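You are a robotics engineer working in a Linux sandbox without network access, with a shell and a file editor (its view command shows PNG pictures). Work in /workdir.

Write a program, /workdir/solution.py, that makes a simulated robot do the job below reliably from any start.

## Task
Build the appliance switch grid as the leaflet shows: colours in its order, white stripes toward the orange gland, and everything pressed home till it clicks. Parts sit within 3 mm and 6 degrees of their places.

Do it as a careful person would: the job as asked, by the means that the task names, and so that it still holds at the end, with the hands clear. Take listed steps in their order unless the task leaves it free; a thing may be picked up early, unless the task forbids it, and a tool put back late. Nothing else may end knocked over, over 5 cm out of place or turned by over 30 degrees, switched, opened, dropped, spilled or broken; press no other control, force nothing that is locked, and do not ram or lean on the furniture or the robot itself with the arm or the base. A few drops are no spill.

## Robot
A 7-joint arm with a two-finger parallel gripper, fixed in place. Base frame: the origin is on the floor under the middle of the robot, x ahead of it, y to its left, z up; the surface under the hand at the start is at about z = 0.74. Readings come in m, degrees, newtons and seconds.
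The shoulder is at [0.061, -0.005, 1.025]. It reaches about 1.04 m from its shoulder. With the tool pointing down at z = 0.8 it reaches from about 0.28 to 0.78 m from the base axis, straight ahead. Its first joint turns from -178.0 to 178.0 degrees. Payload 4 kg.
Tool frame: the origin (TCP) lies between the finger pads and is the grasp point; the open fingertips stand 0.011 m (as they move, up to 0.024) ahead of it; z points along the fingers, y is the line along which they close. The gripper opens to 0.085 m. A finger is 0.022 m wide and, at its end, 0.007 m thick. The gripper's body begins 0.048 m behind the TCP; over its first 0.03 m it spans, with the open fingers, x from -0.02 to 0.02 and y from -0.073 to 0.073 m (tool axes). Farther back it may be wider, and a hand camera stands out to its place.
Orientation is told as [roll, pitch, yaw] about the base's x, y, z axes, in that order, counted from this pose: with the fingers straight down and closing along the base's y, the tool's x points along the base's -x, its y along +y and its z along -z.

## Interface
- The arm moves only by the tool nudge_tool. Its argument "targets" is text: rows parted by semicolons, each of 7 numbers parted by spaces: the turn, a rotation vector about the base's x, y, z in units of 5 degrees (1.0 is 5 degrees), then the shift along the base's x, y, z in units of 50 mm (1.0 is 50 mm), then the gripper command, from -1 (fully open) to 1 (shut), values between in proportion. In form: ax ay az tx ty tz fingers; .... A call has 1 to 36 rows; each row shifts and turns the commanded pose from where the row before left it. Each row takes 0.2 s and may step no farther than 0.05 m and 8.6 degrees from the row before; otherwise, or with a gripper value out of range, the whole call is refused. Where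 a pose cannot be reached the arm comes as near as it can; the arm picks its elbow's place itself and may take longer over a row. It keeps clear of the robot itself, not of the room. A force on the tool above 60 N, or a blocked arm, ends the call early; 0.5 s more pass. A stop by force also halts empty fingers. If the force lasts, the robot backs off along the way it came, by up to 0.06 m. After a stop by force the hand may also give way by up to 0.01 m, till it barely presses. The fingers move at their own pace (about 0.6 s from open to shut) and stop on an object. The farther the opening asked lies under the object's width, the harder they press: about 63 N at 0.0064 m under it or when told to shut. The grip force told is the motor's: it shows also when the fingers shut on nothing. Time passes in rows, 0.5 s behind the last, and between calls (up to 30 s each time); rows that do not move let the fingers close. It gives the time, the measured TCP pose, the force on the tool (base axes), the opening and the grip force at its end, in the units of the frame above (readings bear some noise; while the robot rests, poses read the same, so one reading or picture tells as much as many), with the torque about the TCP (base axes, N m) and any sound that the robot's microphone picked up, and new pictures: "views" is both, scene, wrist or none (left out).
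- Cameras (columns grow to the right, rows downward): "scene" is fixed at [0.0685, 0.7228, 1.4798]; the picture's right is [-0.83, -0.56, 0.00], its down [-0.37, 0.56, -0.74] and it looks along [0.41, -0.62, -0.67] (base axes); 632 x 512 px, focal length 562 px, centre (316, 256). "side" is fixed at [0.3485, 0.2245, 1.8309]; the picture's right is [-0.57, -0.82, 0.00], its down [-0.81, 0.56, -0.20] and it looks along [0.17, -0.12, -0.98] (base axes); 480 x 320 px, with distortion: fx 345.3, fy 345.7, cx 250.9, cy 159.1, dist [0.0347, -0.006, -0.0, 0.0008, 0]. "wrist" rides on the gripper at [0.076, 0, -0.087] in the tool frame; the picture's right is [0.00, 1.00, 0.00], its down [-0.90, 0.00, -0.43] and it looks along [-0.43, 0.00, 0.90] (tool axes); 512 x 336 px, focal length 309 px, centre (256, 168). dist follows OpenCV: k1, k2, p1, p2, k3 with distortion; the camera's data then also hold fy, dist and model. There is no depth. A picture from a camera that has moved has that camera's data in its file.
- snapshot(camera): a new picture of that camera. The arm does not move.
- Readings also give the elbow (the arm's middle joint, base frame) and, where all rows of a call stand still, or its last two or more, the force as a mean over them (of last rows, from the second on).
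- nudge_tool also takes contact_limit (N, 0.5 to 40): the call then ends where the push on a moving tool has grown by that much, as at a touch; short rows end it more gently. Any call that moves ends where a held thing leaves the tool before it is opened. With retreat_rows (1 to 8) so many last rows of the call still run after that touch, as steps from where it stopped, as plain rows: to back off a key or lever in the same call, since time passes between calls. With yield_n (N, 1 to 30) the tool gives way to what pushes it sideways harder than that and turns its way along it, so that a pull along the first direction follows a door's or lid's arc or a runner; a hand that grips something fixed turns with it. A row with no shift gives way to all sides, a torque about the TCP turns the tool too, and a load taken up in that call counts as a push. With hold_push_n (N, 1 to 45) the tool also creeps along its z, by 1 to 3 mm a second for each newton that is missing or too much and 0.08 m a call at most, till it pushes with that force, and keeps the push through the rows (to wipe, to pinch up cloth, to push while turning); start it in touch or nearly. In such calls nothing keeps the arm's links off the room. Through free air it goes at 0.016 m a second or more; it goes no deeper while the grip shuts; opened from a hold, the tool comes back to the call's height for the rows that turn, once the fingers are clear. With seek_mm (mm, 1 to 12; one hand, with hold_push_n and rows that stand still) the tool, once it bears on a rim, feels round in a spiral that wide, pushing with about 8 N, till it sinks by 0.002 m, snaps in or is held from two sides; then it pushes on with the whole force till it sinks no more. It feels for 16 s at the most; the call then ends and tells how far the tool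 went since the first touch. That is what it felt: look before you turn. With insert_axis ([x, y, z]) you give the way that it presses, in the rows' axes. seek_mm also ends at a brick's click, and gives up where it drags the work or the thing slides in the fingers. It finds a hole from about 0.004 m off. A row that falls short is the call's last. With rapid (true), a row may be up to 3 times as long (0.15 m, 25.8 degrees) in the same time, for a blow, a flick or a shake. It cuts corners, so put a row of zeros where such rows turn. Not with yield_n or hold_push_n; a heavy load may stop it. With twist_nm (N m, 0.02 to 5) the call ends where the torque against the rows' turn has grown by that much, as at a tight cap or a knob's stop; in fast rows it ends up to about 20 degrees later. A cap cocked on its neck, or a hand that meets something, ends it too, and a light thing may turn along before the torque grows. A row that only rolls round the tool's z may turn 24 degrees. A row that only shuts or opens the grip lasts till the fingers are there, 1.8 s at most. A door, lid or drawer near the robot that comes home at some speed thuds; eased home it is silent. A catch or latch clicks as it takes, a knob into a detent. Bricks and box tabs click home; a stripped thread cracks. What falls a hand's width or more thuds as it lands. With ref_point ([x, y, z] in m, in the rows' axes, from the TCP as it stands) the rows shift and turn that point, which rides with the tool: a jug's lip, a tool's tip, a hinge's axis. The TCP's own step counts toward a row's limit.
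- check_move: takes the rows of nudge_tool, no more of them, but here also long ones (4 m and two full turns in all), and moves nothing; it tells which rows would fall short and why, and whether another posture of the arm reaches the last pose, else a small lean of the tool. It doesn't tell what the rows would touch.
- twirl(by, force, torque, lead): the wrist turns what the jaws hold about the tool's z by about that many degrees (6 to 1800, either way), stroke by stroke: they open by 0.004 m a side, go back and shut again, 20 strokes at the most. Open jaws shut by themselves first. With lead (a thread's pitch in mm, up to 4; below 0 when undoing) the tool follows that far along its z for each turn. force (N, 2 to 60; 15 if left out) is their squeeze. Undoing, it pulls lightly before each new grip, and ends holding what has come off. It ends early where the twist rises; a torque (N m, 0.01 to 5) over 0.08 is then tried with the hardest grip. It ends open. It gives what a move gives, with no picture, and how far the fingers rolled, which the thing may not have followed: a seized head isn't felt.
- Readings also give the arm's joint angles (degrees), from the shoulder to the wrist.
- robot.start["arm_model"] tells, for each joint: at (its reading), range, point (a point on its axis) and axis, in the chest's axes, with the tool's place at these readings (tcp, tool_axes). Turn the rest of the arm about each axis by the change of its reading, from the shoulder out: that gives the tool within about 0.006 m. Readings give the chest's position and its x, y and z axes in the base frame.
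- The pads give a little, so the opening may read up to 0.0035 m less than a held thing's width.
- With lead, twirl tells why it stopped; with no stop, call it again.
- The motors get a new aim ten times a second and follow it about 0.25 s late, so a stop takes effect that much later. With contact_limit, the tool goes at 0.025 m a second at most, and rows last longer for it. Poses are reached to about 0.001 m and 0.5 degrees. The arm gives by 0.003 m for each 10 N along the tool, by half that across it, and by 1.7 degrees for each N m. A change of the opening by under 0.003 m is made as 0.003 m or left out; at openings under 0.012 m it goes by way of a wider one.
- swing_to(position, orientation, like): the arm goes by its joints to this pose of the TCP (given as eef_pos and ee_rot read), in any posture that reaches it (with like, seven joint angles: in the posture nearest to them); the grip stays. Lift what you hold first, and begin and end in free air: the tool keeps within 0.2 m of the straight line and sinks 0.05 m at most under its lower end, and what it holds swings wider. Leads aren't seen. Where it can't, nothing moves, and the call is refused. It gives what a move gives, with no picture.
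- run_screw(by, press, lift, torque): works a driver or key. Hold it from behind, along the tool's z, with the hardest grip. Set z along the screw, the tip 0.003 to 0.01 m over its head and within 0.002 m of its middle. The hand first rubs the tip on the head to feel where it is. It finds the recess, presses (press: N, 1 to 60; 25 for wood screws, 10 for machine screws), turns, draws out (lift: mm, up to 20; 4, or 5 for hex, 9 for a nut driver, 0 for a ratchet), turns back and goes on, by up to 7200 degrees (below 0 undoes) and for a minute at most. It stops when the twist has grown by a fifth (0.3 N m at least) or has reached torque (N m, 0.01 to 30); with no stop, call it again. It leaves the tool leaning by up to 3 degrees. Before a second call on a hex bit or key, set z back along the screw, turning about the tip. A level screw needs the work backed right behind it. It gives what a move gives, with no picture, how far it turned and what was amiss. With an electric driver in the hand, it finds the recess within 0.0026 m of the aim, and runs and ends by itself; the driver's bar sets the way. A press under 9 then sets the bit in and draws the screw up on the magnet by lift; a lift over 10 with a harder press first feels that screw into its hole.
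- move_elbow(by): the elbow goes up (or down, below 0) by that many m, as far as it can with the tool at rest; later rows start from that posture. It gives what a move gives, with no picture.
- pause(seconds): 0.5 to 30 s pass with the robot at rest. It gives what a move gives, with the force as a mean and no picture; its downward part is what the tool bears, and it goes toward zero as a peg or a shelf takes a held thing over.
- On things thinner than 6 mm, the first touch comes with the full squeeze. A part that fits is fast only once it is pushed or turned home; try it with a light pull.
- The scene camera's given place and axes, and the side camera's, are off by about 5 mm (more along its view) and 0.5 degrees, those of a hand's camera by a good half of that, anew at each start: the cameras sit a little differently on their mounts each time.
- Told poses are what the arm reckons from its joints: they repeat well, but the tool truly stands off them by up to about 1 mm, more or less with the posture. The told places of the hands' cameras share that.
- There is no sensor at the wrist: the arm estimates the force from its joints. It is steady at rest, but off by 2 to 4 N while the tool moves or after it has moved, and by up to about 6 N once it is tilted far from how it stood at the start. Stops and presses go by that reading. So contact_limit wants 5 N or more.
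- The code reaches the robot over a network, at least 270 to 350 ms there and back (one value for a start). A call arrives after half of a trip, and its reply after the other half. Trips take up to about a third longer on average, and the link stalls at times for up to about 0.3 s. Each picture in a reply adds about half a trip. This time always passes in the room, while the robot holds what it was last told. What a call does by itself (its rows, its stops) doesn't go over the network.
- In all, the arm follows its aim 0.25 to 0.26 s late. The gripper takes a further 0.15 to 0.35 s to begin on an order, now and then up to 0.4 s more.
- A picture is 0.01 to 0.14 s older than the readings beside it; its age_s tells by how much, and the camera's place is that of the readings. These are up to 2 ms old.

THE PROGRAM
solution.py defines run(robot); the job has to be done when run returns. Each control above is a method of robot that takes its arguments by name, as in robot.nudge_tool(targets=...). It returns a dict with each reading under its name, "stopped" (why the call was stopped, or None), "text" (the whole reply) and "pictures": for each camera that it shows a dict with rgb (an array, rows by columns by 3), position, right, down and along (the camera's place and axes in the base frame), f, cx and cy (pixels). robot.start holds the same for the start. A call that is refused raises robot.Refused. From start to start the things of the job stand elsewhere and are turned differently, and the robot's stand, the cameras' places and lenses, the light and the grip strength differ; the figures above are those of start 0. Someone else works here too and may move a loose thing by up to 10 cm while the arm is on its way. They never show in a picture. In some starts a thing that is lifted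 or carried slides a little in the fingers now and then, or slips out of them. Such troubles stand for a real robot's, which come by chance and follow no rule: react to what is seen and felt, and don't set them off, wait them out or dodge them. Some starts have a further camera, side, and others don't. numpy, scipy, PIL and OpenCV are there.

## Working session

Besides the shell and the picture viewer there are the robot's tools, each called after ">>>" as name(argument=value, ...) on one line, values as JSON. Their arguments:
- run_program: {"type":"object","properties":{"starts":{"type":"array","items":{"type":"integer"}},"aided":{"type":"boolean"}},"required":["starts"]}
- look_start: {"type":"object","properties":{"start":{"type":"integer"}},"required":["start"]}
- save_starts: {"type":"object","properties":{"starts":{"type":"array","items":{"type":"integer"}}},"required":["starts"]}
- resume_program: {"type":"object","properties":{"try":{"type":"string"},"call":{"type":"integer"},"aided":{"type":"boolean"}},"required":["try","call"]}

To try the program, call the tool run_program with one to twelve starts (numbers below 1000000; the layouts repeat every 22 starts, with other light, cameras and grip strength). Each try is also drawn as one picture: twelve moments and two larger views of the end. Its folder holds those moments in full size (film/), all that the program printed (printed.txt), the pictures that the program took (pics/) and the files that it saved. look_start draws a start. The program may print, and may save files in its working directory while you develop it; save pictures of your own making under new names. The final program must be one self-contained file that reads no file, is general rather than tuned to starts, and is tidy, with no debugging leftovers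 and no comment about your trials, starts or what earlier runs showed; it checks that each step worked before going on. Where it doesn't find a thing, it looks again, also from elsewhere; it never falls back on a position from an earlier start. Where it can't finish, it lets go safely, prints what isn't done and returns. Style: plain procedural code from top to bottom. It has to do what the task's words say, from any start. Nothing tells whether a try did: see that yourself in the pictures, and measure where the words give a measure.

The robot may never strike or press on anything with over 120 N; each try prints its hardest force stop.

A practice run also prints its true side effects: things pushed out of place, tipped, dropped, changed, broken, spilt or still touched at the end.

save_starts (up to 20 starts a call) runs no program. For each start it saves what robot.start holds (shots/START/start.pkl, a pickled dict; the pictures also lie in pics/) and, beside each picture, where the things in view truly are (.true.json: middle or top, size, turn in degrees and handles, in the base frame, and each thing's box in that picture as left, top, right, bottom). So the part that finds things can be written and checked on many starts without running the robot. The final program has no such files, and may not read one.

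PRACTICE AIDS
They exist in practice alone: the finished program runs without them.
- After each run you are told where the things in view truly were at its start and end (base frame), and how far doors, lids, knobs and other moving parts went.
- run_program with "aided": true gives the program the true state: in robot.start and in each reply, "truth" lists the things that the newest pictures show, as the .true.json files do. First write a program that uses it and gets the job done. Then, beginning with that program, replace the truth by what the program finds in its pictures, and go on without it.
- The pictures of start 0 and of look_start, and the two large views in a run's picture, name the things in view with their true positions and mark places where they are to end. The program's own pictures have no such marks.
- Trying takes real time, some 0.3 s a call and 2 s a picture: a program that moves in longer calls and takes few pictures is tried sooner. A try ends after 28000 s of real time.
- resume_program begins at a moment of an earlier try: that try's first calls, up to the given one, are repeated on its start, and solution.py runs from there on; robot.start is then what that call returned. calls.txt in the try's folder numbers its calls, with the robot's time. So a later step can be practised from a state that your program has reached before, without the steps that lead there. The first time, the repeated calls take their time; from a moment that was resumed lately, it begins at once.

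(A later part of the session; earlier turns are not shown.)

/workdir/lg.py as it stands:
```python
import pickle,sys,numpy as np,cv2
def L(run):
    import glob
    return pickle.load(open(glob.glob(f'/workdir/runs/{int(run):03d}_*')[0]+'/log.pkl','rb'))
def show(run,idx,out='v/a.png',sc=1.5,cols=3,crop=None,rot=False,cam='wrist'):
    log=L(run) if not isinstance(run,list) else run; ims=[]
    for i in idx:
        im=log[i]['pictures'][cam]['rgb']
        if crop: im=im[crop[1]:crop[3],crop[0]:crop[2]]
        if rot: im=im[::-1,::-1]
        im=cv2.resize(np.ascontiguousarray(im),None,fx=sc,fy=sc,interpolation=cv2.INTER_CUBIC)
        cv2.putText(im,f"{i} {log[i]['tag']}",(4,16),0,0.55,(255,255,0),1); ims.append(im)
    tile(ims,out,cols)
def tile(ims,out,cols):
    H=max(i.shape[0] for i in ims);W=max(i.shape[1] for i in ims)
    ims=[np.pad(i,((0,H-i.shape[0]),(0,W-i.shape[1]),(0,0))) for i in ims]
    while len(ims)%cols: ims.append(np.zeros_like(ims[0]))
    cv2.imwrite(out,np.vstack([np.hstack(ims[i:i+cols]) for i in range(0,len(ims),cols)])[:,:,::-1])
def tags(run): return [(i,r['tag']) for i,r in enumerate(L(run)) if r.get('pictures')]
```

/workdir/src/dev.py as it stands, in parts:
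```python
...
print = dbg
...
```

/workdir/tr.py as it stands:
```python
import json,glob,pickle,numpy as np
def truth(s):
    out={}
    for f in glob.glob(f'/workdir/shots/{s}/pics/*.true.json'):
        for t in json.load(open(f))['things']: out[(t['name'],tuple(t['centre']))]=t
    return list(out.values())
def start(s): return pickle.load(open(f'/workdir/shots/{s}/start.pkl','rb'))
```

```bash
cd /workdir && cat runs/012_start0/out.txt | cut -c1-240; cat runs/011_start0/out.txt | cut -c1-240; tail -32 runs/010_start0/solution.py
```

```text
0 start 196.3 [0.5396, 0.0093, 0.8599] [0.2, 0.1, -179.9] F [-1.04, 1.09, -0.72] gap 0.0851 0.1 q [0.3, 34.6, -1.3, 95.4, 1.2, 49.9, -2.0]  
1 lift 198.1 [0.5398, 0.0095, 0.92] [0.2, 0.1, -179.9] F [-0.06, 1.37, 0.72] gap 0.0851 0.0 q [0.2, 29.8, -1.4, 90.9, 1.0, 59.2, -1.9]  
like [27. 33.  0. 91. -0. 55. 63.]
2 swing 202.5 [0.4956, 0.2224, 0.8885] [-0.1, -0.1, -89.9] F [1.2, 1.4, 1.8] gap 0.0851 0.0 q [25.3, 33.4, -2.4, 91.2, 1.7, 55.6, 61.8]  
3 grip 204.1 [0.4958, 0.2224, 0.8885] [-0.1, -0.1, -90.0] F [1.01, 1.41, 1.62] gap 0.0296 0.1 q [25.3, 33.4, -2.4, 91.2, 1.7, 55.6, 61.7]  
4  205.8 [0.495, 0.2214, 0.7988] [0.0, 0.0, -90.0] F [0.5, 0.39, -2.37] gap 0.0296 0.1 q [26.0, 41.3, -1.3, 96.6, 1.3, 42.1, 62.1]  
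5  207.4 [0.4955, 0.222, 0.7687] [0.1, 0.0, -90.0] F [0.23, 1.17, -0.42] gap 0.0296 0.0 q [26.0, 44.4, -1.3, 97.4, 1.6, 38.1, 61.9]  
6 grip 209.0 [0.4956, 0.2221, 0.769] [0.1, 0.0, -90.0] F [0.17, 0.98, 0.34] gap 0.0167 62.4 q [26.0, 44.4, -1.3, 97.4, 1.6, 38.1, 61.9]  
7 lift 210.7 [0.4957, 0.2222, 0.799] [0.1, 0.0, -90.0] F [-0.15, 0.67, -0.12] gap 0.0167 62.8 q [25.8, 41.3, -1.6, 96.4, 1.7, 42.2, 61.7]  
8 lift 212.6 [0.496, 0.2227, 0.9189] [0.1, 0.0, -90.0] F [-0.17, 0.9, 0.3] gap 0.0167 62.6 q [25.1, 31.1, -2.9, 88.9, 1.8, 60.0, 61.6]  
9  215.0 [0.5389, 0.0086, 0.8737] [0.1, 0.0, -89.9] F [0.54, 0.42, 0.03] gap 0.0167 62.5 q [0.0, 33.3, -1.3, 94.7, 0.9, 51.9, 88.5]  
10  216.4 [0.5385, 0.009, 0.8536] [0.1, 0.0, -90.0] F [0.1, 0.47, 0.23] gap 0.0167 62.8 q [0.0, 35.0, -1.4, 96.0, 1.0, 48.9, 88.3]  
11 fine 217.9 [0.5394, 0.0097, 0.8536] [0.0, 0.0, -90.0] F [-0.03, 0.36, 0.69] gap 0.0167 63.0 q [0.1, 35.1, -1.4, 95.8, 1.0, 49.0, 88.2]  
12 fine 219.3 [0.5387, 0.0091, 0.8537] [0.1, 0.0, -90.0] F [0.29, 0.77, 0.48] gap 0.0167 62.7 q [0.0, 35.0, -1.4, 96.0, 1.0, 48.9, 88.3]  
13 snap 219.3 [0.5387, 0.0091, 0.8537] [0.1, 0.0, -90.0] F [0.29, 0.77, 0.48] gap 0.0167 62.7 q [0.0, 35.0, -1.4, 96.0, 1.0, 48.9, 88.3]  
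14 down 222.1 [0.5395, 0.0089, 0.8398] [0.0, 0.0, -90.0] F [0.1, 1.1, 0.1] gap 0.0167 62.9 q [-0.1, 36.4, -1.5, 96.6, 1.1, 47.0, 88.2] stopped in row 6: the force on the tool changed by as much as was asked; the commanded pose now lies on t
15 push 10 224.7 [0.5402, 0.0088, 0.8397] [0.3, 0.1, -89.9] F [-1.55, 1.47, 9.57] gap 0.0167 62.9 q [-0.2, 36.4, -1.5, 96.8, 1.2, 46.6, 88.2]  
16 push 20 227.3 [0.5406, 0.0091, 0.8396] [0.1, 0.1, -90.0] F [-4.0, 0.53, 18.95] gap 0.0167 62.7 q [-0.2, 36.6, -1.6, 96.4, 1.1, 46.9, 88.1]  
17 push 30 229.7 [0.5399, 0.0088, 0.8385] [0.1, 0.2, -90.0] F [-7.38, 0.53, 28.7] gap 0.0167 61.9 q [-0.3, 36.7, -1.7, 96.5, 1.1, 46.8, 88.2]  ['heard: snap']
18 push 45 232.2 [0.54, 0.0089, 0.8347] [0.2, 0.2, -89.9] F [-11.68, 0.76, 42.01] gap 0.0167 62.7 q [-0.4, 37.0, -1.8, 96.7, 1.2, 46.1, 88.2]  
19 grip 234.5 [0.5399, 0.0089, 0.8344] [0.2, 0.2, -90.0] F [0.36, 0.85, 1.02] gap 0.0304 0.0 q [-0.5, 36.9, -2.0, 96.9, 1.4, 46.0, 88.1]  
20 lift 236.1 [0.5395, 0.0085, 0.8514] [-0.2, -0.1, -90.0] F [-0.15, 0.54, 1.38] gap 0.0304 0.0 q [-0.4, 35.5, -2.0, 95.6, 1.6, 49.1, 87.8]  
21 lift 237.9 [0.5387, 0.0089, 0.9321] [-0.2, -0.1, -90.0] F [0.01, 1.16, 1.45] gap 0.0304 0.2 q [-0.9, 29.1, -2.7, 89.6, 1.6, 61.5, 87.8]  
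like [ 39.  60.   0.  38.  -0.  82. -39.]
22 swing 245.4 [0.5844, 0.4244, 0.8856] [0.0, -0.1, 179.9] F [-0.6, 0.1, -0.5] gap 0.0304 0.1 q [38.9, 59.7, 0.3, 38.0, -0.3, 82.4, -38.8]  
23 grip 247.1 [0.5844, 0.4242, 0.8855] [0.0, -0.1, 180.0] F [-0.62, 0.12, -0.46] gap 0.0709 0.1 q [38.9, 59.7, 0.3, 38.0, -0.3, 82.4, -38.8]  
24  249.0 [0.5834, 0.4238, 0.8257] [0.0, -0.1, 179.9] F [-0.33, 1.15, 0.02] gap 0.0709 0.0 q [38.9, 62.1, 0.2, 43.8, -0.3, 74.1, -38.8]  
25  250.7 [0.5843, 0.4245, 0.7957] [0.0, -0.1, 179.9] F [-0.05, 1.71, -1.33] gap 0.0709 0.0 q [38.9, 64.1, 0.3, 45.2, -0.4, 70.8, -38.7]  
26 snap 250.7 [0.5843, 0.4245, 0.7957] [0.0, -0.1, 179.9] F [-0.05, 1.71, -1.33] gap 0.0709 0.0 q [38.9, 64.1, 0.3, 45.2, -0.4, 70.8, -38.7]  
27 grip 253.4 [0.5844, 0.4245, 0.7959] [-0.2, 0.2, 180.0] F [-0.24, 1.08, 0.56] gap 0.0612 62.3 q [38.9, 63.7, 0.3, 45.9, -0.3, 70.1, -38.8]  
28 lift 255.0 [0.5844, 0.4243, 0.8157] [-0.2, 0.2, 179.9] F [-0.51, 1.03, -0.06] gap 0.0612 62.5 q [39.0, 62.4, 0.3, 45.0, -0.3, 72.3, -38.8]  
29 lift 256.8 [0.5839, 0.4243, 0.8855] [-0.2, 0.2, 179.9] F [-0.92, 0.97, -0.2] gap 0.0612 62.8 q [39.0, 59.2, 0.4, 39.0, -0.4, 81.5, -38.8]  
30  260.1 [0.5995, 0.0521, 0.8715] [0.1, -0.1, -179.9] F [-0.66, 1.32, -0.19] gap 0.0612 62.2 q [5.0, 40.6, -0.7, 80.6, 0.6, 58.8, -5.7]  
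31  261.7 [0.5984, 0.0518, 0.852] [0.0, 0.0, -179.9] F [-1.01, 0.96, -1.21] gap 0.0612 62.4 q [5.0, 41.9, -0.7, 82.3, 0.6, 55.8, -5.7]  
32 fine 263.2 [0.6001, 0.0519, 0.8519] [0.1, 0.0, -179.9] F [-0.99, 1.76, -1.92] gap 0.0612 62.0 q [5.0, 42.1, -0.7, 82.0, 0.6, 55.9, -5.7]  
33 fine 264.6 [0.5995, 0.0514, 0.8514] [0.0, 0.1, -179.9] F [-1.16, 2.0, -1.66] gap 0.0612 62.8 q [4.9, 42.0, -0.7, 82.2, 0.6, 55.8, -5.7]  
34 snap 264.6 [0.5995, 0.0514, 0.8514] [0.0, 0.1, -179.9] F [-1.16, 2.0, -1.66] gap 0.0612 62.8 q [4.9, 42.0, -0.7, 82.2, 0.6, 55.8, -5.7]  
35  266.6 [0.5992, 0.0522, 0.8371] [0.1, 0.1, 179.6] F [-0.1, 1.18, -0.32] gap 0.0612 62.0 q [5.1, 43.1, -0.5, 83.1, 0.5, 53.8, -6.2]  
36 snap 266.6 [0.5992, 0.0522, 0.8371] [0.1, 0.1, 179.6] F [-0.1, 1.18, -0.32] gap 0.0612 62.0 q [5.1, 43.1, -0.5, 83.1, 0.5, 53.8, -6.2]  
37 down 269.3 [0.5996, 0.0509, 0.8243] [0.0, 0.1, 179.7] F [1.4, -1.1, 0.7] gap 0.0612 63.0 q [5.0, 44.2, -0.5, 83.6, 0.5, 52.1, -6.0] stopped in row 5: the force on the tool changed by as much as was asked; the commanded pose now lies on t
38 push 10 271.9 [0.6, 0.0509, 0.8239] [-0.2, 0.1, 179.8] F [-0.81, -1.97, 8.07] gap 0.0612 62.5 q [4.8, 44.3, -0.7, 83.5, 0.4, 52.1, -5.8]  
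39 push 20 274.4 [0.5998, 0.0505, 0.823] [-0.1, 0.4, 179.8] F [-3.86, -2.76, 17.69] gap 0.0612 63.3 q [4.8, 44.2, -0.6, 83.9, 0.4, 51.5, -5.7]  ['heard: snap']
40 push 30 276.9 [0.5997, 0.0505, 0.8229] [-0.1, 0.6, 179.8] F [-7.27, -3.35, 27.74] gap 0.0612 62.3 q [4.8, 44.2, -0.6, 84.1, 0.5, 51.2, -5.8]  
41 push 45 279.4 [0.6021, 0.0503, 0.8144] [0.2, 1.1, 179.8] F [-10.65, -3.17, 38.91] gap 0.0608 60.6 q [5.2, 44.9, -0.3, 84.5, 0.7, 49.6, -6.1]  
42 grip 281.8 [0.602, 0.0504, 0.8143] [0.2, 1.0, 179.8] F [-0.66, 1.16, 0.37] gap 0.0716 0.0 q [5.2, 44.8, -0.3, 84.7, 0.7, 49.5, -6.0]  
43 lift 283.4 [0.5996, 0.0524, 0.8279] [0.0, 0.0, 179.8] F [0.29, 0.43, 0.57] gap 0.0716 0.0 q [5.0, 44.0, -0.6, 83.3, 0.4, 52.8, -5.9]  
44 lift 285.3 [0.5992, 0.0523, 0.9084] [0.0, 0.0, 179.8] F [0.29, 0.84, 0.52] gap 0.0716 0.1 q [5.0, 38.1, -0.6, 78.0, 0.4, 64.0, -5.8]  
0 start 131.6 [0.5388, 0.0095, 0.922] [0.2, 0.0, -90.2] F [-0.06, 1.52, 1.49] gap 0.0359 0.1 q [-27.5, 38.1, -47.5, 89.9, 30.1, 65.2, 63.2]  
like [-21.  55.   0.  49.  -0.  76.  21.]
1 swing 134.8 [0.669, -0.2276, 0.8822] [0.0, 0.0, -179.9] F [-0.8, 1.7, 0.4] gap 0.0359 0.1 q [-20.8, 55.1, -0.5, 48.6, 0.5, 76.4, 20.4]  
2 grip 136.3 [0.669, -0.2275, 0.8818] [0.0, -0.1, -179.9] F [-1.33, 1.41, -0.44] gap 0.0199 0.2 q [-20.8, 55.1, -0.6, 48.5, 0.5, 76.5, 20.4]  
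3  138.0 [0.6685, -0.2265, 0.8125] [0.0, -0.1, -179.9] F [-0.39, 0.98, -1.0] gap 0.0199 0.1 q [-20.8, 58.8, -0.5, 53.8, 0.5, 67.5, 20.3]  
4  139.6 [0.6694, -0.2283, 0.7823] [0.0, 0.3, 179.7] F [0.24, -0.36, -0.95] gap 0.0199 0.0 q [-20.9, 60.8, -0.5, 55.4, 0.4, 63.6, 20.2]  
5 fine 141.0 [0.6687, -0.2272, 0.7816] [0.3, -0.2, -179.8] F [0.3, 0.54, -0.23] gap 0.0199 0.0 q [-20.6, 61.0, -0.4, 55.1, 0.7, 64.0, 20.3]  
6 grip 142.5 [0.6696, -0.2269, 0.7819] [0.3, -0.2, -179.8] F [0.1, 0.54, 0.73] gap 0.0065 60.8 q [-20.5, 61.0, -0.4, 54.9, 0.7, 64.1, 20.3]  
7 lift 144.2 [0.6691, -0.227, 0.8122] [0.0, 0.0, -179.8] F [-0.77, 0.36, -0.51] gap 0.0065 61.1 q [-20.8, 58.9, -0.5, 53.8, 0.5, 67.4, 20.5]  
8 lift 145.8 [0.6698, -0.2266, 0.9025] [0.0, 0.0, -179.8] F [-0.63, 0.95, 0.4] gap 0.0065 61.3 q [-20.7, 54.3, -0.5, 46.5, 0.4, 79.3, 20.5]  
9  148.7 [0.5387, 0.01, 0.8745] [-0.1, -0.1, 179.8] F [-0.05, 1.83, 0.38] gap 0.0065 61.5 q [0.1, 33.3, -1.4, 94.4, 0.8, 52.4, -1.9]  
10  150.1 [0.539, 0.01, 0.8551] [-0.1, -0.1, 179.8] F [-0.36, 1.18, 0.77] gap 0.0065 61.1 q [0.1, 35.0, -1.4, 95.6, 0.9, 49.5, -1.9]  
11 snap 150.1 [0.539, 0.01, 0.8551] [-0.1, -0.1, 179.8] F [-0.36, 1.18, 0.77] gap 0.0065 61.1 q [0.1, 35.0, -1.4, 95.6, 0.9, 49.5, -1.9]  
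12 down 152.7 [0.5401, 0.009, 0.8375] [0.2, 0.0, -179.8] F [-1.0, 0.3, 3.4] gap 0.0065 61.2 q [0.2, 36.7, -1.2, 96.6, 1.2, 46.7, -1.8]  
13 push 10 170.1 [0.5386, 0.0079, 0.8374] [-2.7, 2.5, 179.2] F [-0.04, -0.46, 7.81] gap 0.0065 61.5 q [-3.1, 35.4, -3.2, 99.7, -1.3, 42.5, 0.7]  ['the tool went since the first touch: [-0.0016, -0.0011, -0.0001]']
14 push 20 172.7 [0.5395, 0.008, 0.8374] [-2.6, 2.4, -180.0] F [-5.79, -4.17, 18.47] gap 0.0065 60.9 q [-3.1, 35.6, -3.3, 99.3, -1.1, 42.8, 1.3]  
15 push 30 175.1 [0.5397, 0.008, 0.8373] [-2.7, 2.7, -179.9] F [-8.7, -4.41, 28.54] gap 0.0065 60.8 q [-3.2, 35.5, -3.4, 99.5, -1.1, 42.4, 1.4]  
16 grip 176.9 [0.54, 0.0086, 0.837] [-2.7, 2.7, -179.9] F [-1.53, -0.57, -0.2] gap 0.0199 0.0 q [-3.1, 35.5, -3.4, 99.5, -1.1, 42.4, 1.4]  
17 lift 178.5 [0.5389, 0.0113, 0.8614] [-3.1, 2.4, -179.9] F [-0.25, 1.0, -0.67] gap 0.0199 0.0 q [-3.3, 33.2, -3.7, 98.1, -1.5, 46.3, 1.4]  
18 grip 180.1 [0.5388, 0.0113, 0.8612] [-3.1, 2.4, -179.9] F [-0.12, 0.94, -1.22] gap 0.0 50.1 q [-3.3, 33.2, -3.7, 98.1, -1.5, 46.3, 1.4]  
19  181.6 [0.5394, 0.0094, 0.8457] [0.2, -0.1, -179.9] F [-0.46, 1.78, -0.58] gap 0.0 50.6 q [0.3, 35.9, -1.3, 96.1, 1.3, 48.1, -2.1]  
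20 down 182.9 [0.5404, 0.0094, 0.8451] [0.2, -0.1, -179.9] F [-1.2, 2.7, 0.1] gap 0.0 53.1 q [0.3, 36.1, -1.3, 95.9, 1.3, 48.1, -2.1] stopped in row 3: the force on the tool changed by as much as was asked; the commanded pose now lies on th
21 push 10 185.4 [0.5406, 0.0092, 0.8451] [0.2, 0.2, -179.9] F [-0.96, 2.28, 9.11] gap 0.0 52.6 q [0.2, 36.0, -1.3, 96.2, 1.3, 47.7, -2.0]  
22 push 20 187.9 [0.5416, 0.0093, 0.8446] [0.2, 0.5, -179.9] F [-2.76, 1.49, 19.47] gap 0.0 52.7 q [0.3, 36.0, -1.3, 96.3, 1.3, 47.3, -2.1]  
23 push 30 190.3 [0.5417, 0.0091, 0.8445] [0.3, 0.6, -179.9] F [-5.06, 0.93, 28.82] gap 0.0 53.3 q [0.4, 36.0, -1.2, 96.4, 1.4, 47.1, -2.2]  
24 push 45 192.8 [0.542, 0.0091, 0.8444] [0.4, 0.7, -179.9] F [-9.55, 0.1, 43.54] gap 0.0 52.9 q [0.4, 36.0, -1.2, 96.5, 1.4, 46.9, -2.3]  
25 lift 194.3 [0.5396, 0.0095, 0.8597] [0.2, 0.1, -179.9] F [-0.54, 1.05, -0.1] gap 0.0 50.2 q [0.3, 34.6, -1.3, 95.4, 1.2, 49.9, -2.0]  
26 grip 196.3 [0.5396, 0.0096, 0.8597] [0.2, 0.1, -179.9] F [-1.04, 1.09, -0.72] gap 0.0851 0.1 q [0.3, 34.6, -1.3, 95.4, 1.2, 49.9, -2.0]  
BOX=np.array([.56928,.05112,.74])
def ry(d): return rotv([0,np.radians(d),0])
def rz(d): return rotv([0,0,np.radians(d)])
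def frames():
    for c,yaw,dx in (([.39676,.1012],-55.4,.03),([.325,.327],-64,-.03)):
        R=E(0,0,yaw-90); z=.7407+.0015+tip(.061)
        swing(hand(c+[.90],R),R); grip(gapcmd(.072)); go(hand(c+[.79],R),R,'wrist'); fine(hand(c+[z],R),R); grip(1,'wrist'); lift(.09,'wrist')
        R=E(0,0,180); go(hand(BOX+[dx,0,.11],R),R); fine(hand(BOX+[dx,0,.046+.0015+tip(.061)+.013],R),R); snap()
        down(.016,8); push(15); push(30); push(45,views='wrist'); grip(gapcmd(.072)); lift(.06,'wrist'); lift(.05)
def module(o,yaw,dx,dy):
    o=np.array(o); M=rz(yaw)@ry(-85); a=np.radians(40)
    u=np.array([np.cos(a),0,np.sin(a)]); x=np.array([-np.sin(a),0,np.cos(a)]); G=np.c_[x,np.cross(-u,x),-u]; g=np.array([-5,0,11.6])*MM+u*tip(.026)
    R=M@G; p=hand(o+M@g,R)
    swing(p+[0,0,.12],R); grip(gapcmd(.04)); go(p+M@u*.035,R,'wrist'); fine(p,R); grip(1,'wrist'); lift(.07,'wrist')
    M=rz(yaw); R=M@G; o=np.array([o[0],o[1],.7407+.024]); p=hand(o+M@g,R)
    go(p+[0,0,.07],R,'wrist'); go(p+[0,0,.004],R); down(.008,5); grip(gapcmd(.04),'wrist'); go(pos()+M@u*.04,R,'wrist'); lift(.06)
    R=E(0,0,yaw); p=hand(o+[0,0,.004+tip(.026)],R); go(p+[0,0,.1],R); go(p+[0,0,.03],R,'wrist'); fine(p,R); grip(1,'wrist'); lift(.12,'wrist')
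    R=E(0,0,180); go(pos(),R); R=E(0,0,270); p=hand(BOX+[dx,dy,.056+.004+tip(.026)],R)
    go(p+[0,0,.06],R); fine(p+[0,0,.028],R); snap(); down(.032,8); push(15); push(30); push(45,views='wrist'); grip(gapcmd(.036)); lift(.04,'wrist'); lift(.08)
def upright(o,yaw,dx,dy):
    module(o,yaw,dx,dy)
def fuse(f,dx,dy):
    R=E(0,0,180); g=.0062; z=.7407+.0253-.009+tip(g); p=hand([f[0],f[1],z],R)
    swing(p+[0,0,.1],R); grip(gapcmd(.02)); go(p+[0,0,.03],R,'wrist'); fine(p,R); grip(1,'wrist'); lift(.03); lift(.07,'wrist')
    R=E(0,0,180); p=hand(BOX+[dx,dy,.0695+.0163+tip(g)+.004],R)
    go(p+[0,0,.03],R); fine(p,R); snap(); down(.019,6,views='wrist'); push(10); grip(gapcmd(.02),'wrist'); lift(.04,'wrist')
    grip(1); p=hand(BOX+[dx,dy,.0695+.012+tip(0)],R); fine(p,R); down(.014,6); push(10); push(20); push(30); push(45); lift(.04,'wrist'); grip(-1,'wrist')
def run(robot):
    begin(robot)
    try:
        module([.60087,-.25008,.7535],88.8,-.03,-.042)
    finally: end()
```

```bash
cd /workdir && python3 -c "
from lg import *
ims=[]
for r,idx in ((8,[3,5,10,14]),(10,[3,6,15,17,23,29]),(11,[3,11]),(12,[4,13,20,34])):
    log=L(r)
    for i in idx:
        im=log[i]['pictures']['wrist']['rgb'].copy(); cv2.putText(im,f'{r}:{i} {log[i][\"tag\"]}',(4,16),0,0.55,(255,255,0),1); ims.append(im)
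tile(ims,'v/a.png',4)
"; ls runs/005_start0/pics | head -30; python3 -c "
from lg import *
print(tags(5)); print(tags(14))"
```

```text
000_scene.json
000_scene.png
000_side.json
000_side.png
000_wrist.json
000_wrist.png
002_wrist.json
002_wrist.png
003_wrist.json
003_wrist.png
005_wrist.json
005_wrist.png
006_wrist.json
006_wrist.png
007_wrist.json
007_wrist.png
009_wrist.json
009_wrist.png
012_wrist.json
012_wrist.png
013_wrist.json
013_wrist.png
015_wrist.json
015_wrist.png
016_wrist.json
016_wrist.png
020_wrist.json
020_wrist.png
023_wrist.json
023_wrist.png
[(0, 'start'), (2, 'leaf'), (3, 'leaf'), (4, 'leaf'), (5, 'leaf'), (6, 'leaf'), (7, 'leaf'), (9, 'red'), (10, 'red'), (11, 'red'), (12, 'red'), (15, 'yellow'), (17, 'yellow'), (19, 'yellow'), (22, 'white'), (24, 'white'), (26, 'white'), (29, 'fuses'), (31, 'fuses'), (33, 'fuses'), (35, 'frame'), (36, 'frame'), (37, 'frame'), (40, 'plate'), (42, 'plate'), (44, 'plate'), (46, 'plate'), (49, 'plate low')]
[(0, 'start'), (2, 'take_view<view_from<sweep<survey'), (4, 'take_view<view_from<sweep<survey'), (6, 'take_view<view_from<sweep<survey'), (8, 'take_view<view_from<sweep<survey'), (10, 'take_view<view_from<sweep<survey'), (12, 'take_view<view_from<sweep<survey'), (14, 'take_view<view_from<sweep<survey'), (16, 'take_view<view_from<sweep<survey'), (18, 'take_view<view_from<sweep<survey'), (20, 'take_view<view_from<study_box<survey'), (22, 'take_view<view_from<study_box<survey'), (25, 'take_view<view_from<study_box<survey'), (27, 'take_view<view_from<study_box<survey'), (30, 'take_view<view_from<study_box<survey'), (32, 'take_view<view_from<study_box<survey'), (34, 'take_view<view_from<study_box<survey'), (36, 'take_view<view_from<view_of<read_leaflet<survey'), (38, 'take_view<calibrate_fingers<survey'), (42, 'take_view<view_from<view_of<read_rack<survey')]
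```

View /workdir/v/a.png

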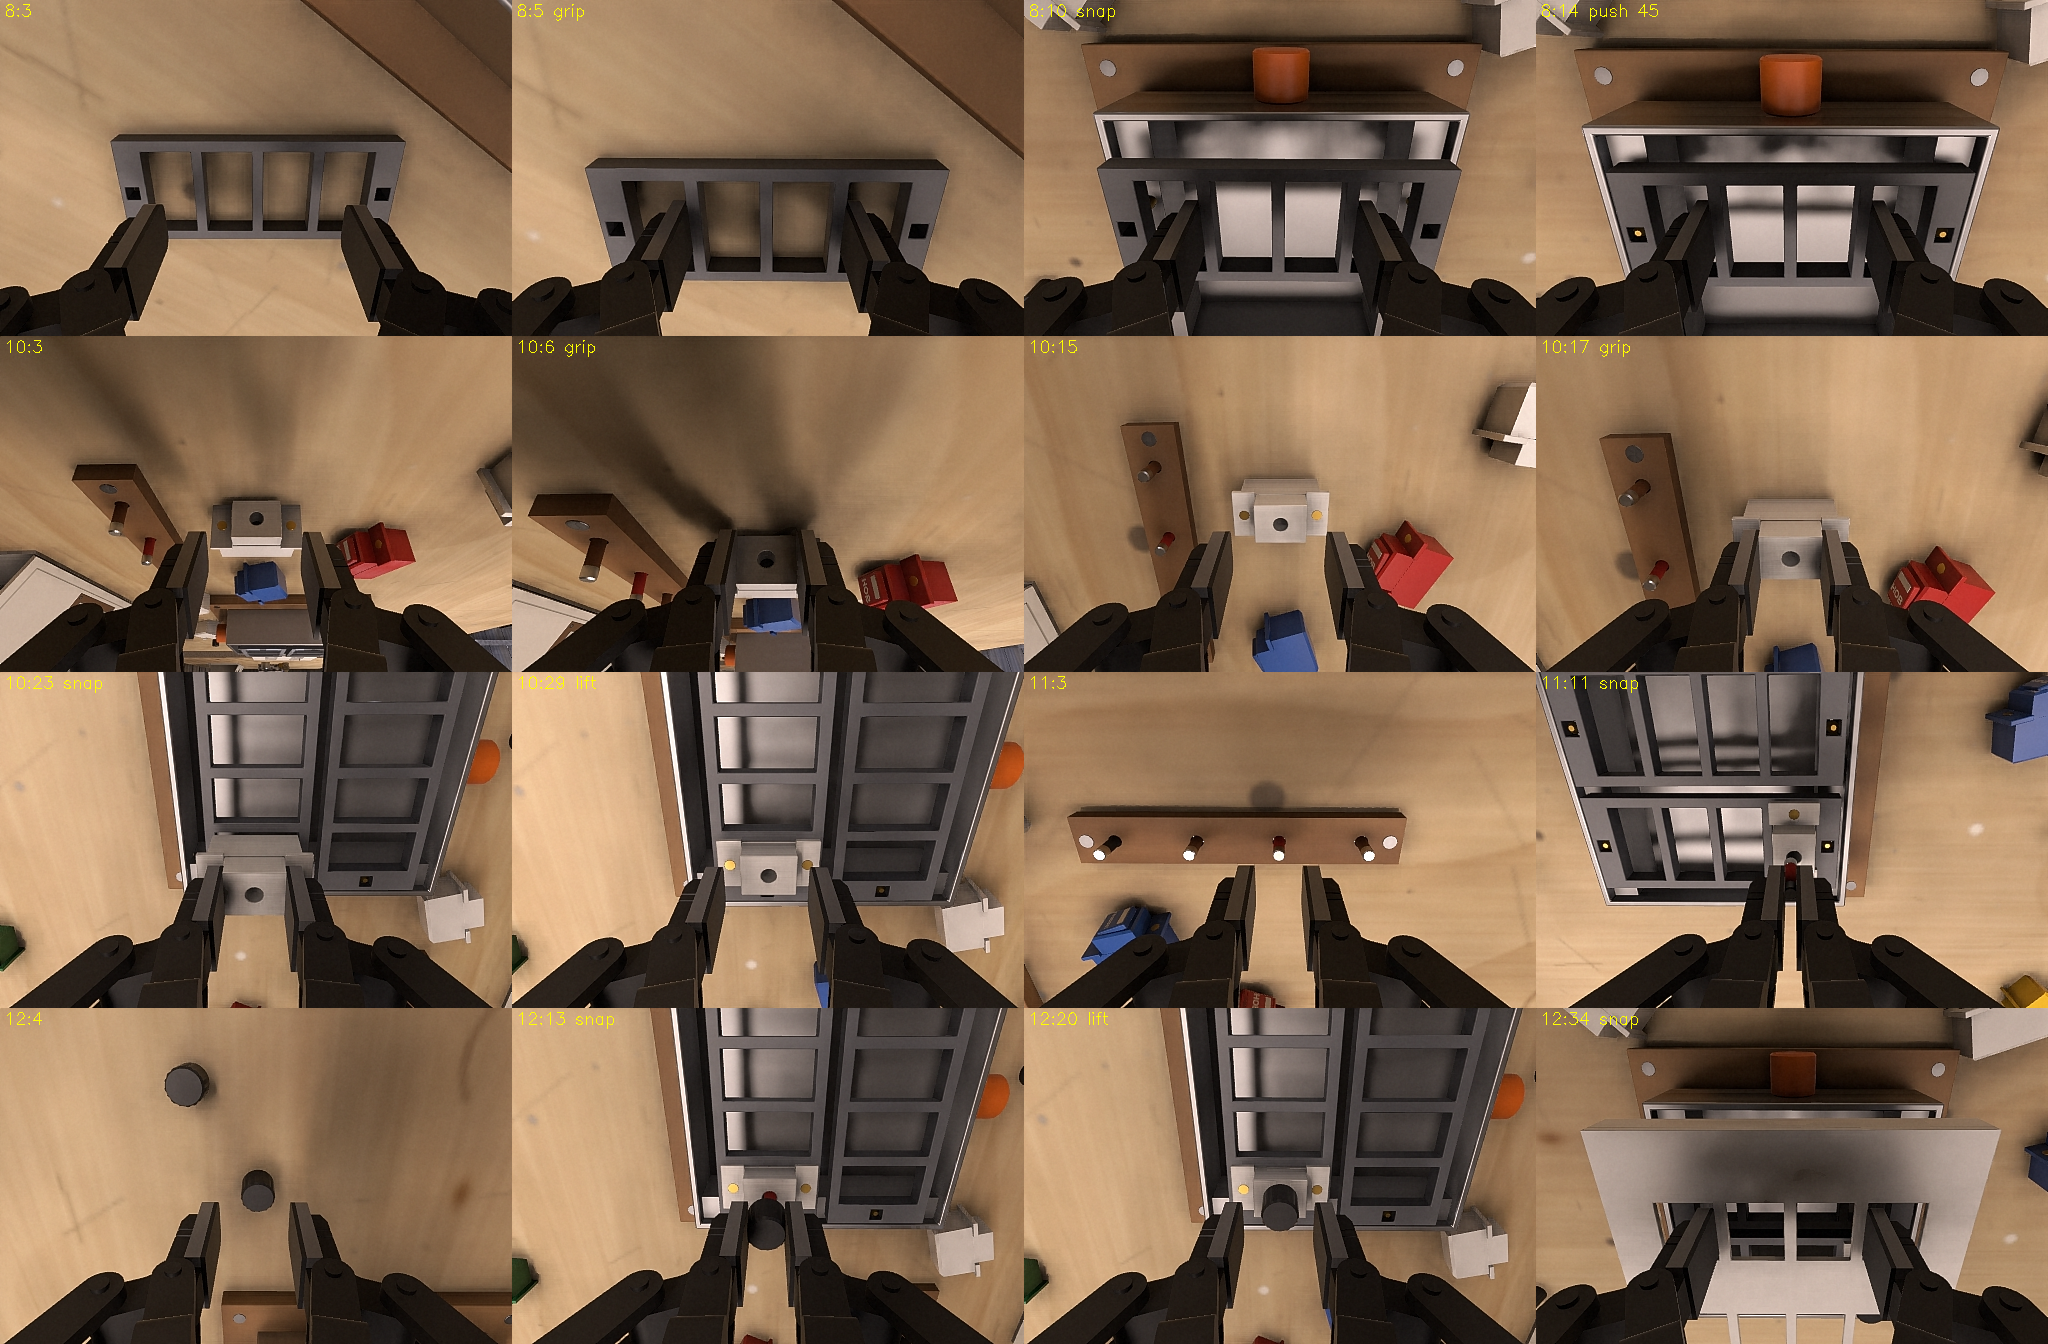

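```bash
cd /workdir && python3 -c "
from lg import *
show(5,[3,5,6,9,10,11,12,15,17,19,22,24],sc=1.3,cols=3)"
```

```text
(no output)
```

View /workdir/v/a.png

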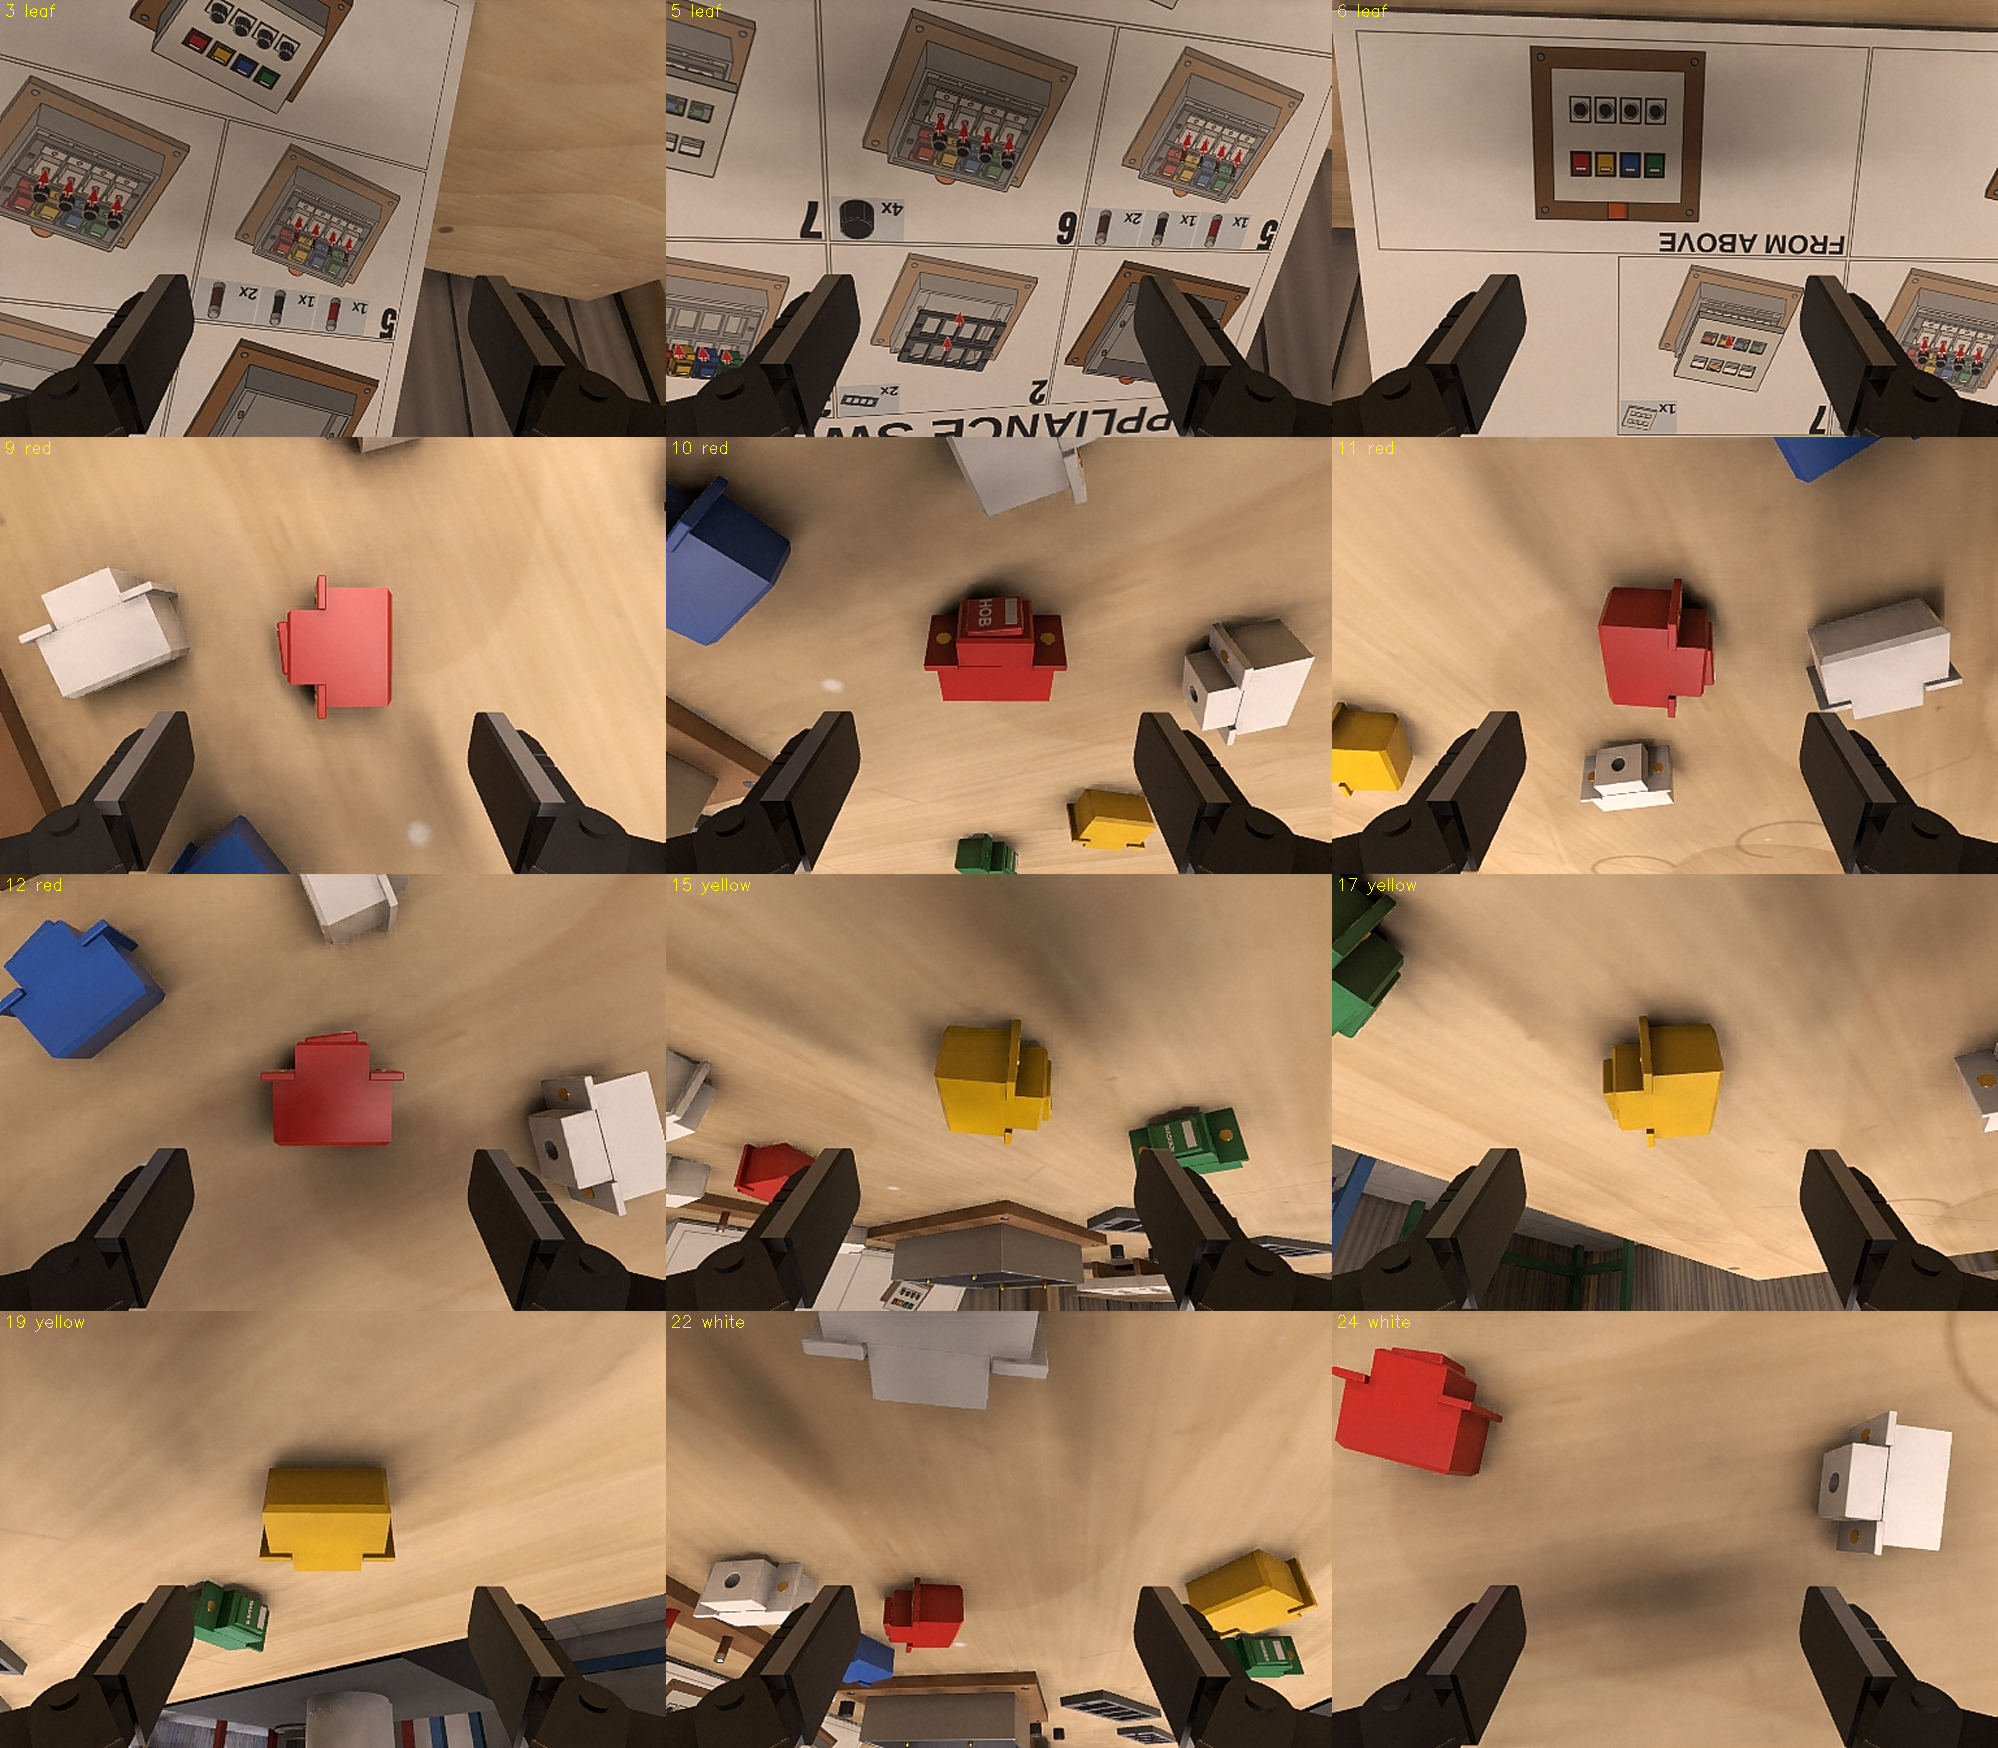

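```bash
cd /workdir && grep -n -A4 "^def lift\|^def push\|^def down\|^def fine\|^def hand" runs/012_start0/solution.py | cut -c1-220; cat runs/008_start0/out.txt | cut -c1-170 | sed -n 9,20p; python3 -c "
from lg import *
l=L(12); print(l[18]['text']); print(l[19]['text']); print(l[14]['text'])
from tr import *
import collections
R=collections.defaultdict(list)
for s in range(20):
    for t in truth(s):
        R[t['name']].append(np.hypot(t['centre'][0]-.061,t['centre'][1]+.005))
for k,v in R.items(): print(k,len(v),np.percentile(v,[0,10,50,75,90,100]).round(2))
"
```

```text
78:def hand(p,R): return np.array(p)-R@[0,0.00072,0]
79:def down(d,lim,**kw):
80-    n=max(1,int(abs(d)/0.003)); return note(S.robot.nudge_tool(targets=';'.join([fmt([0]*3,[0,0,-d/n],S.grip)]*n),contact_limit=lim,**kw),'down')
81:def push(f,n=8,**kw): return note(S.robot.nudge_tool(targets=';'.join([fmt([0]*3,[0]*3,S.grip)]*n),hold_push_n=f,**kw),'push %g'%f)
82:def lift(d,views='none'): return go(pos()+[0,0,d],views=views,tag='lift')
83:def fine(p,R,**kw):
84-    go(p,R,**kw)
85-    for k in range(4):
86-        if np.abs(pos()-p)[:2].max()<0.0005: break
87-        go(p,R,tag='fine')
7  20.4 [0.6003, 0.0513, 0.8503] [0.0, -0.1, 179.9] F [0.79, 0.42, 0.14] gap 0.0612 61.9 q [11.1, 42.3, 10.2, 82.2, -8.2, 56.3, 0.9]  
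8  21.9 [0.5987, 0.0524, 0.8192] [0.0, -0.1, 179.9] F [-0.17, 0.57, 0.27] gap 0.0612 62.3 q [11.0, 44.7, 9.7, 84.1, -8.6, 52.0, 1.2]  
9 fine 23.3 [0.5995, 0.0516, 0.819] [0.0, -0.1, 179.9] F [-0.31, 0.31, 1.21] gap 0.0612 62.1 q [10.9, 44.7, 9.7, 84.0, -8.6, 52.1, 1.2]  
10 snap 23.3 [0.5995, 0.0516, 0.819] [0.0, -0.1, 179.9] F [-0.31, 0.31, 1.21] gap 0.0612 62.1 q [10.9, 44.7, 9.7, 84.0, -8.6, 52.1, 1.2]  
11 down 26.0 [0.6002, 0.0509, 0.8084] [-0.3, 0.1, 179.9] F [-0.8, 0.2, 1.6] gap 0.0612 62.1 q [10.5, 45.6, 9.3, 84.5, -8.9, 50.5, 1.7] stopped in row 5: the force on the 
12 push 15 28.5 [0.6004, 0.0509, 0.8083] [-0.2, 0.2, -179.7] F [-3.32, -1.12, 13.42] gap 0.0612 62.5 q [10.5, 45.6, 9.2, 84.6, -8.8, 50.3, 1.9]  
13 push 30 30.9 [0.5995, 0.0507, 0.8073] [-0.1, 0.5, -179.8] F [-9.98, -2.38, 27.88] gap 0.0612 62.9 q [10.6, 45.6, 9.3, 85.0, -8.7, 49.7, 1.8]  ['heard: snap']
14 push 45 33.4 [0.6004, 0.0505, 0.8048] [0.1, 0.7, -179.8] F [-14.87, -2.33, 42.7] gap 0.0612 63.5 q [10.7, 45.8, 9.4, 85.1, -8.6, 49.2, 1.5]  
15 grip 35.8 [0.6003, 0.0505, 0.8048] [0.1, 0.7, -179.8] F [-0.32, 0.72, 1.63] gap 0.0724 0.0 q [10.7, 45.6, 9.3, 85.3, -8.6, 49.1, 1.5]  
16 lift 37.5 [0.5997, 0.0515, 0.8395] [0.0, 0.0, -179.8] F [0.05, 1.27, 1.45] gap 0.0724 0.0 q [10.8, 43.0, 9.6, 83.0, -8.0, 54.6, 1.0]  
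17 lift 39.3 [0.5999, 0.0518, 0.8892] [0.0, 0.0, -179.8] F [-0.5, 0.32, 0.69] gap 0.0724 0.0 q [11.0, 39.4, 9.9, 79.7, -7.2, 61.5, 0.3]  
like [ 51.  25.   0. 104.  -0.  51. -25.]
clock: 232.2
eef_pos: [0.54, 0.0089, 0.8347]
ee_rot: [0.2, 0.2, -89.9]
wrist_force: [-12.4, 0.7, 42.7]
mean force: [-11.68, 0.76, 42.01]
ft_torque: [0.1, 0.13, 0.07]
finger_gap: 0.0167
finger_force: 62.7
joint angles: [-0.4, 37.0, -1.8, 96.7, 1.2, 46.1, 88.2]
elbow: [0.3129, -0.0072, 1.361]
joints allow a turn about the tool's z of: [320.0, -140.0]
chest position: [-0.0009, -0.0001, 1.0247]
chest axes: [[1.0, 0.0, 0.001], [0.0, 1.0, 0.0], [-0.001, 0.0, 1.0]]
clock: 234.5
eef_pos: [0.5399, 0.0089, 0.8344]
ee_rot: [0.2, 0.2, -90.0]
wrist_force: [0.4, 0.8, 1.0]
mean force: [0.36, 0.85, 1.02]
ft_torque: [-0.03, 0.03, 0.0]
finger_gap: 0.0304
finger_force: 0.0
joint angles: [-0.5, 36.9, -2.0, 96.9, 1.4, 46.0, 88.1]
elbow: [0.312, -0.0079, 1.361]
joints allow a turn about the tool's z of: [320.0, -140.0]
chest position: [-0.0, 0.0, 1.0248]
chest axes: [[1.0, 0.0, 0.0], [0.0, 1.0, 0.0], [0.0, 0.0, 1.0]]
clock: 222.1
eef_pos: [0.5395, 0.0089, 0.8398]
ee_rot: [0.0, 0.0, -90.0]
wrist_force: [0.1, 1.1, 0.1]
ft_torque: [-0.12, -0.08, -0.07]
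finger_gap: 0.0167
finger_force: 62.9
joint angles: [-0.1, 36.4, -1.5, 96.6, 1.1, 47.0, 88.2]
elbow: [0.31, -0.0059, 1.3639]
joints allow a turn about the tool's z of: [320.0, -140.0]
chest position: [-0.0001, -0.0001, 1.0247]
chest axes: [[1.0, 0.0, 0.0], [0.0, 1.0, 0.0], [0.0, 0.0, 1.0]]
stopped in row 6: the force on the tool changed by as much as was asked; the commanded pose now lies on the row's line, as far along as the tool got
brown fuse 35 [0.61 0.63 0.67 0.7  0.73 0.73]
black fuse 14 [0.61 0.61 0.66 0.67 0.68 0.71]
red fuse 18 [0.61 0.63 0.67 0.71 0.71 0.72]
grid frame 40 [0.31 0.38 0.55 0.65 0.72 0.92]
washer switch 20 [0.28 0.29 0.45 0.57 0.7  0.74]
fridge switch 20 [0.26 0.35 0.48 0.6  0.7  0.74]
hood switch 20 [0.32 0.35 0.51 0.65 0.72 0.73]
hob switch 20 [0.34 0.39 0.54 0.61 0.68 0.77]
fuse holder 80 [0.31 0.4  0.58 0.68 0.75 0.87]
fuse cap 52 [0.32 0.45 0.67 0.74 0.81 0.94]
cover plate 1 [0.87 0.87 0.87 0.87 0.87 0.87]
```

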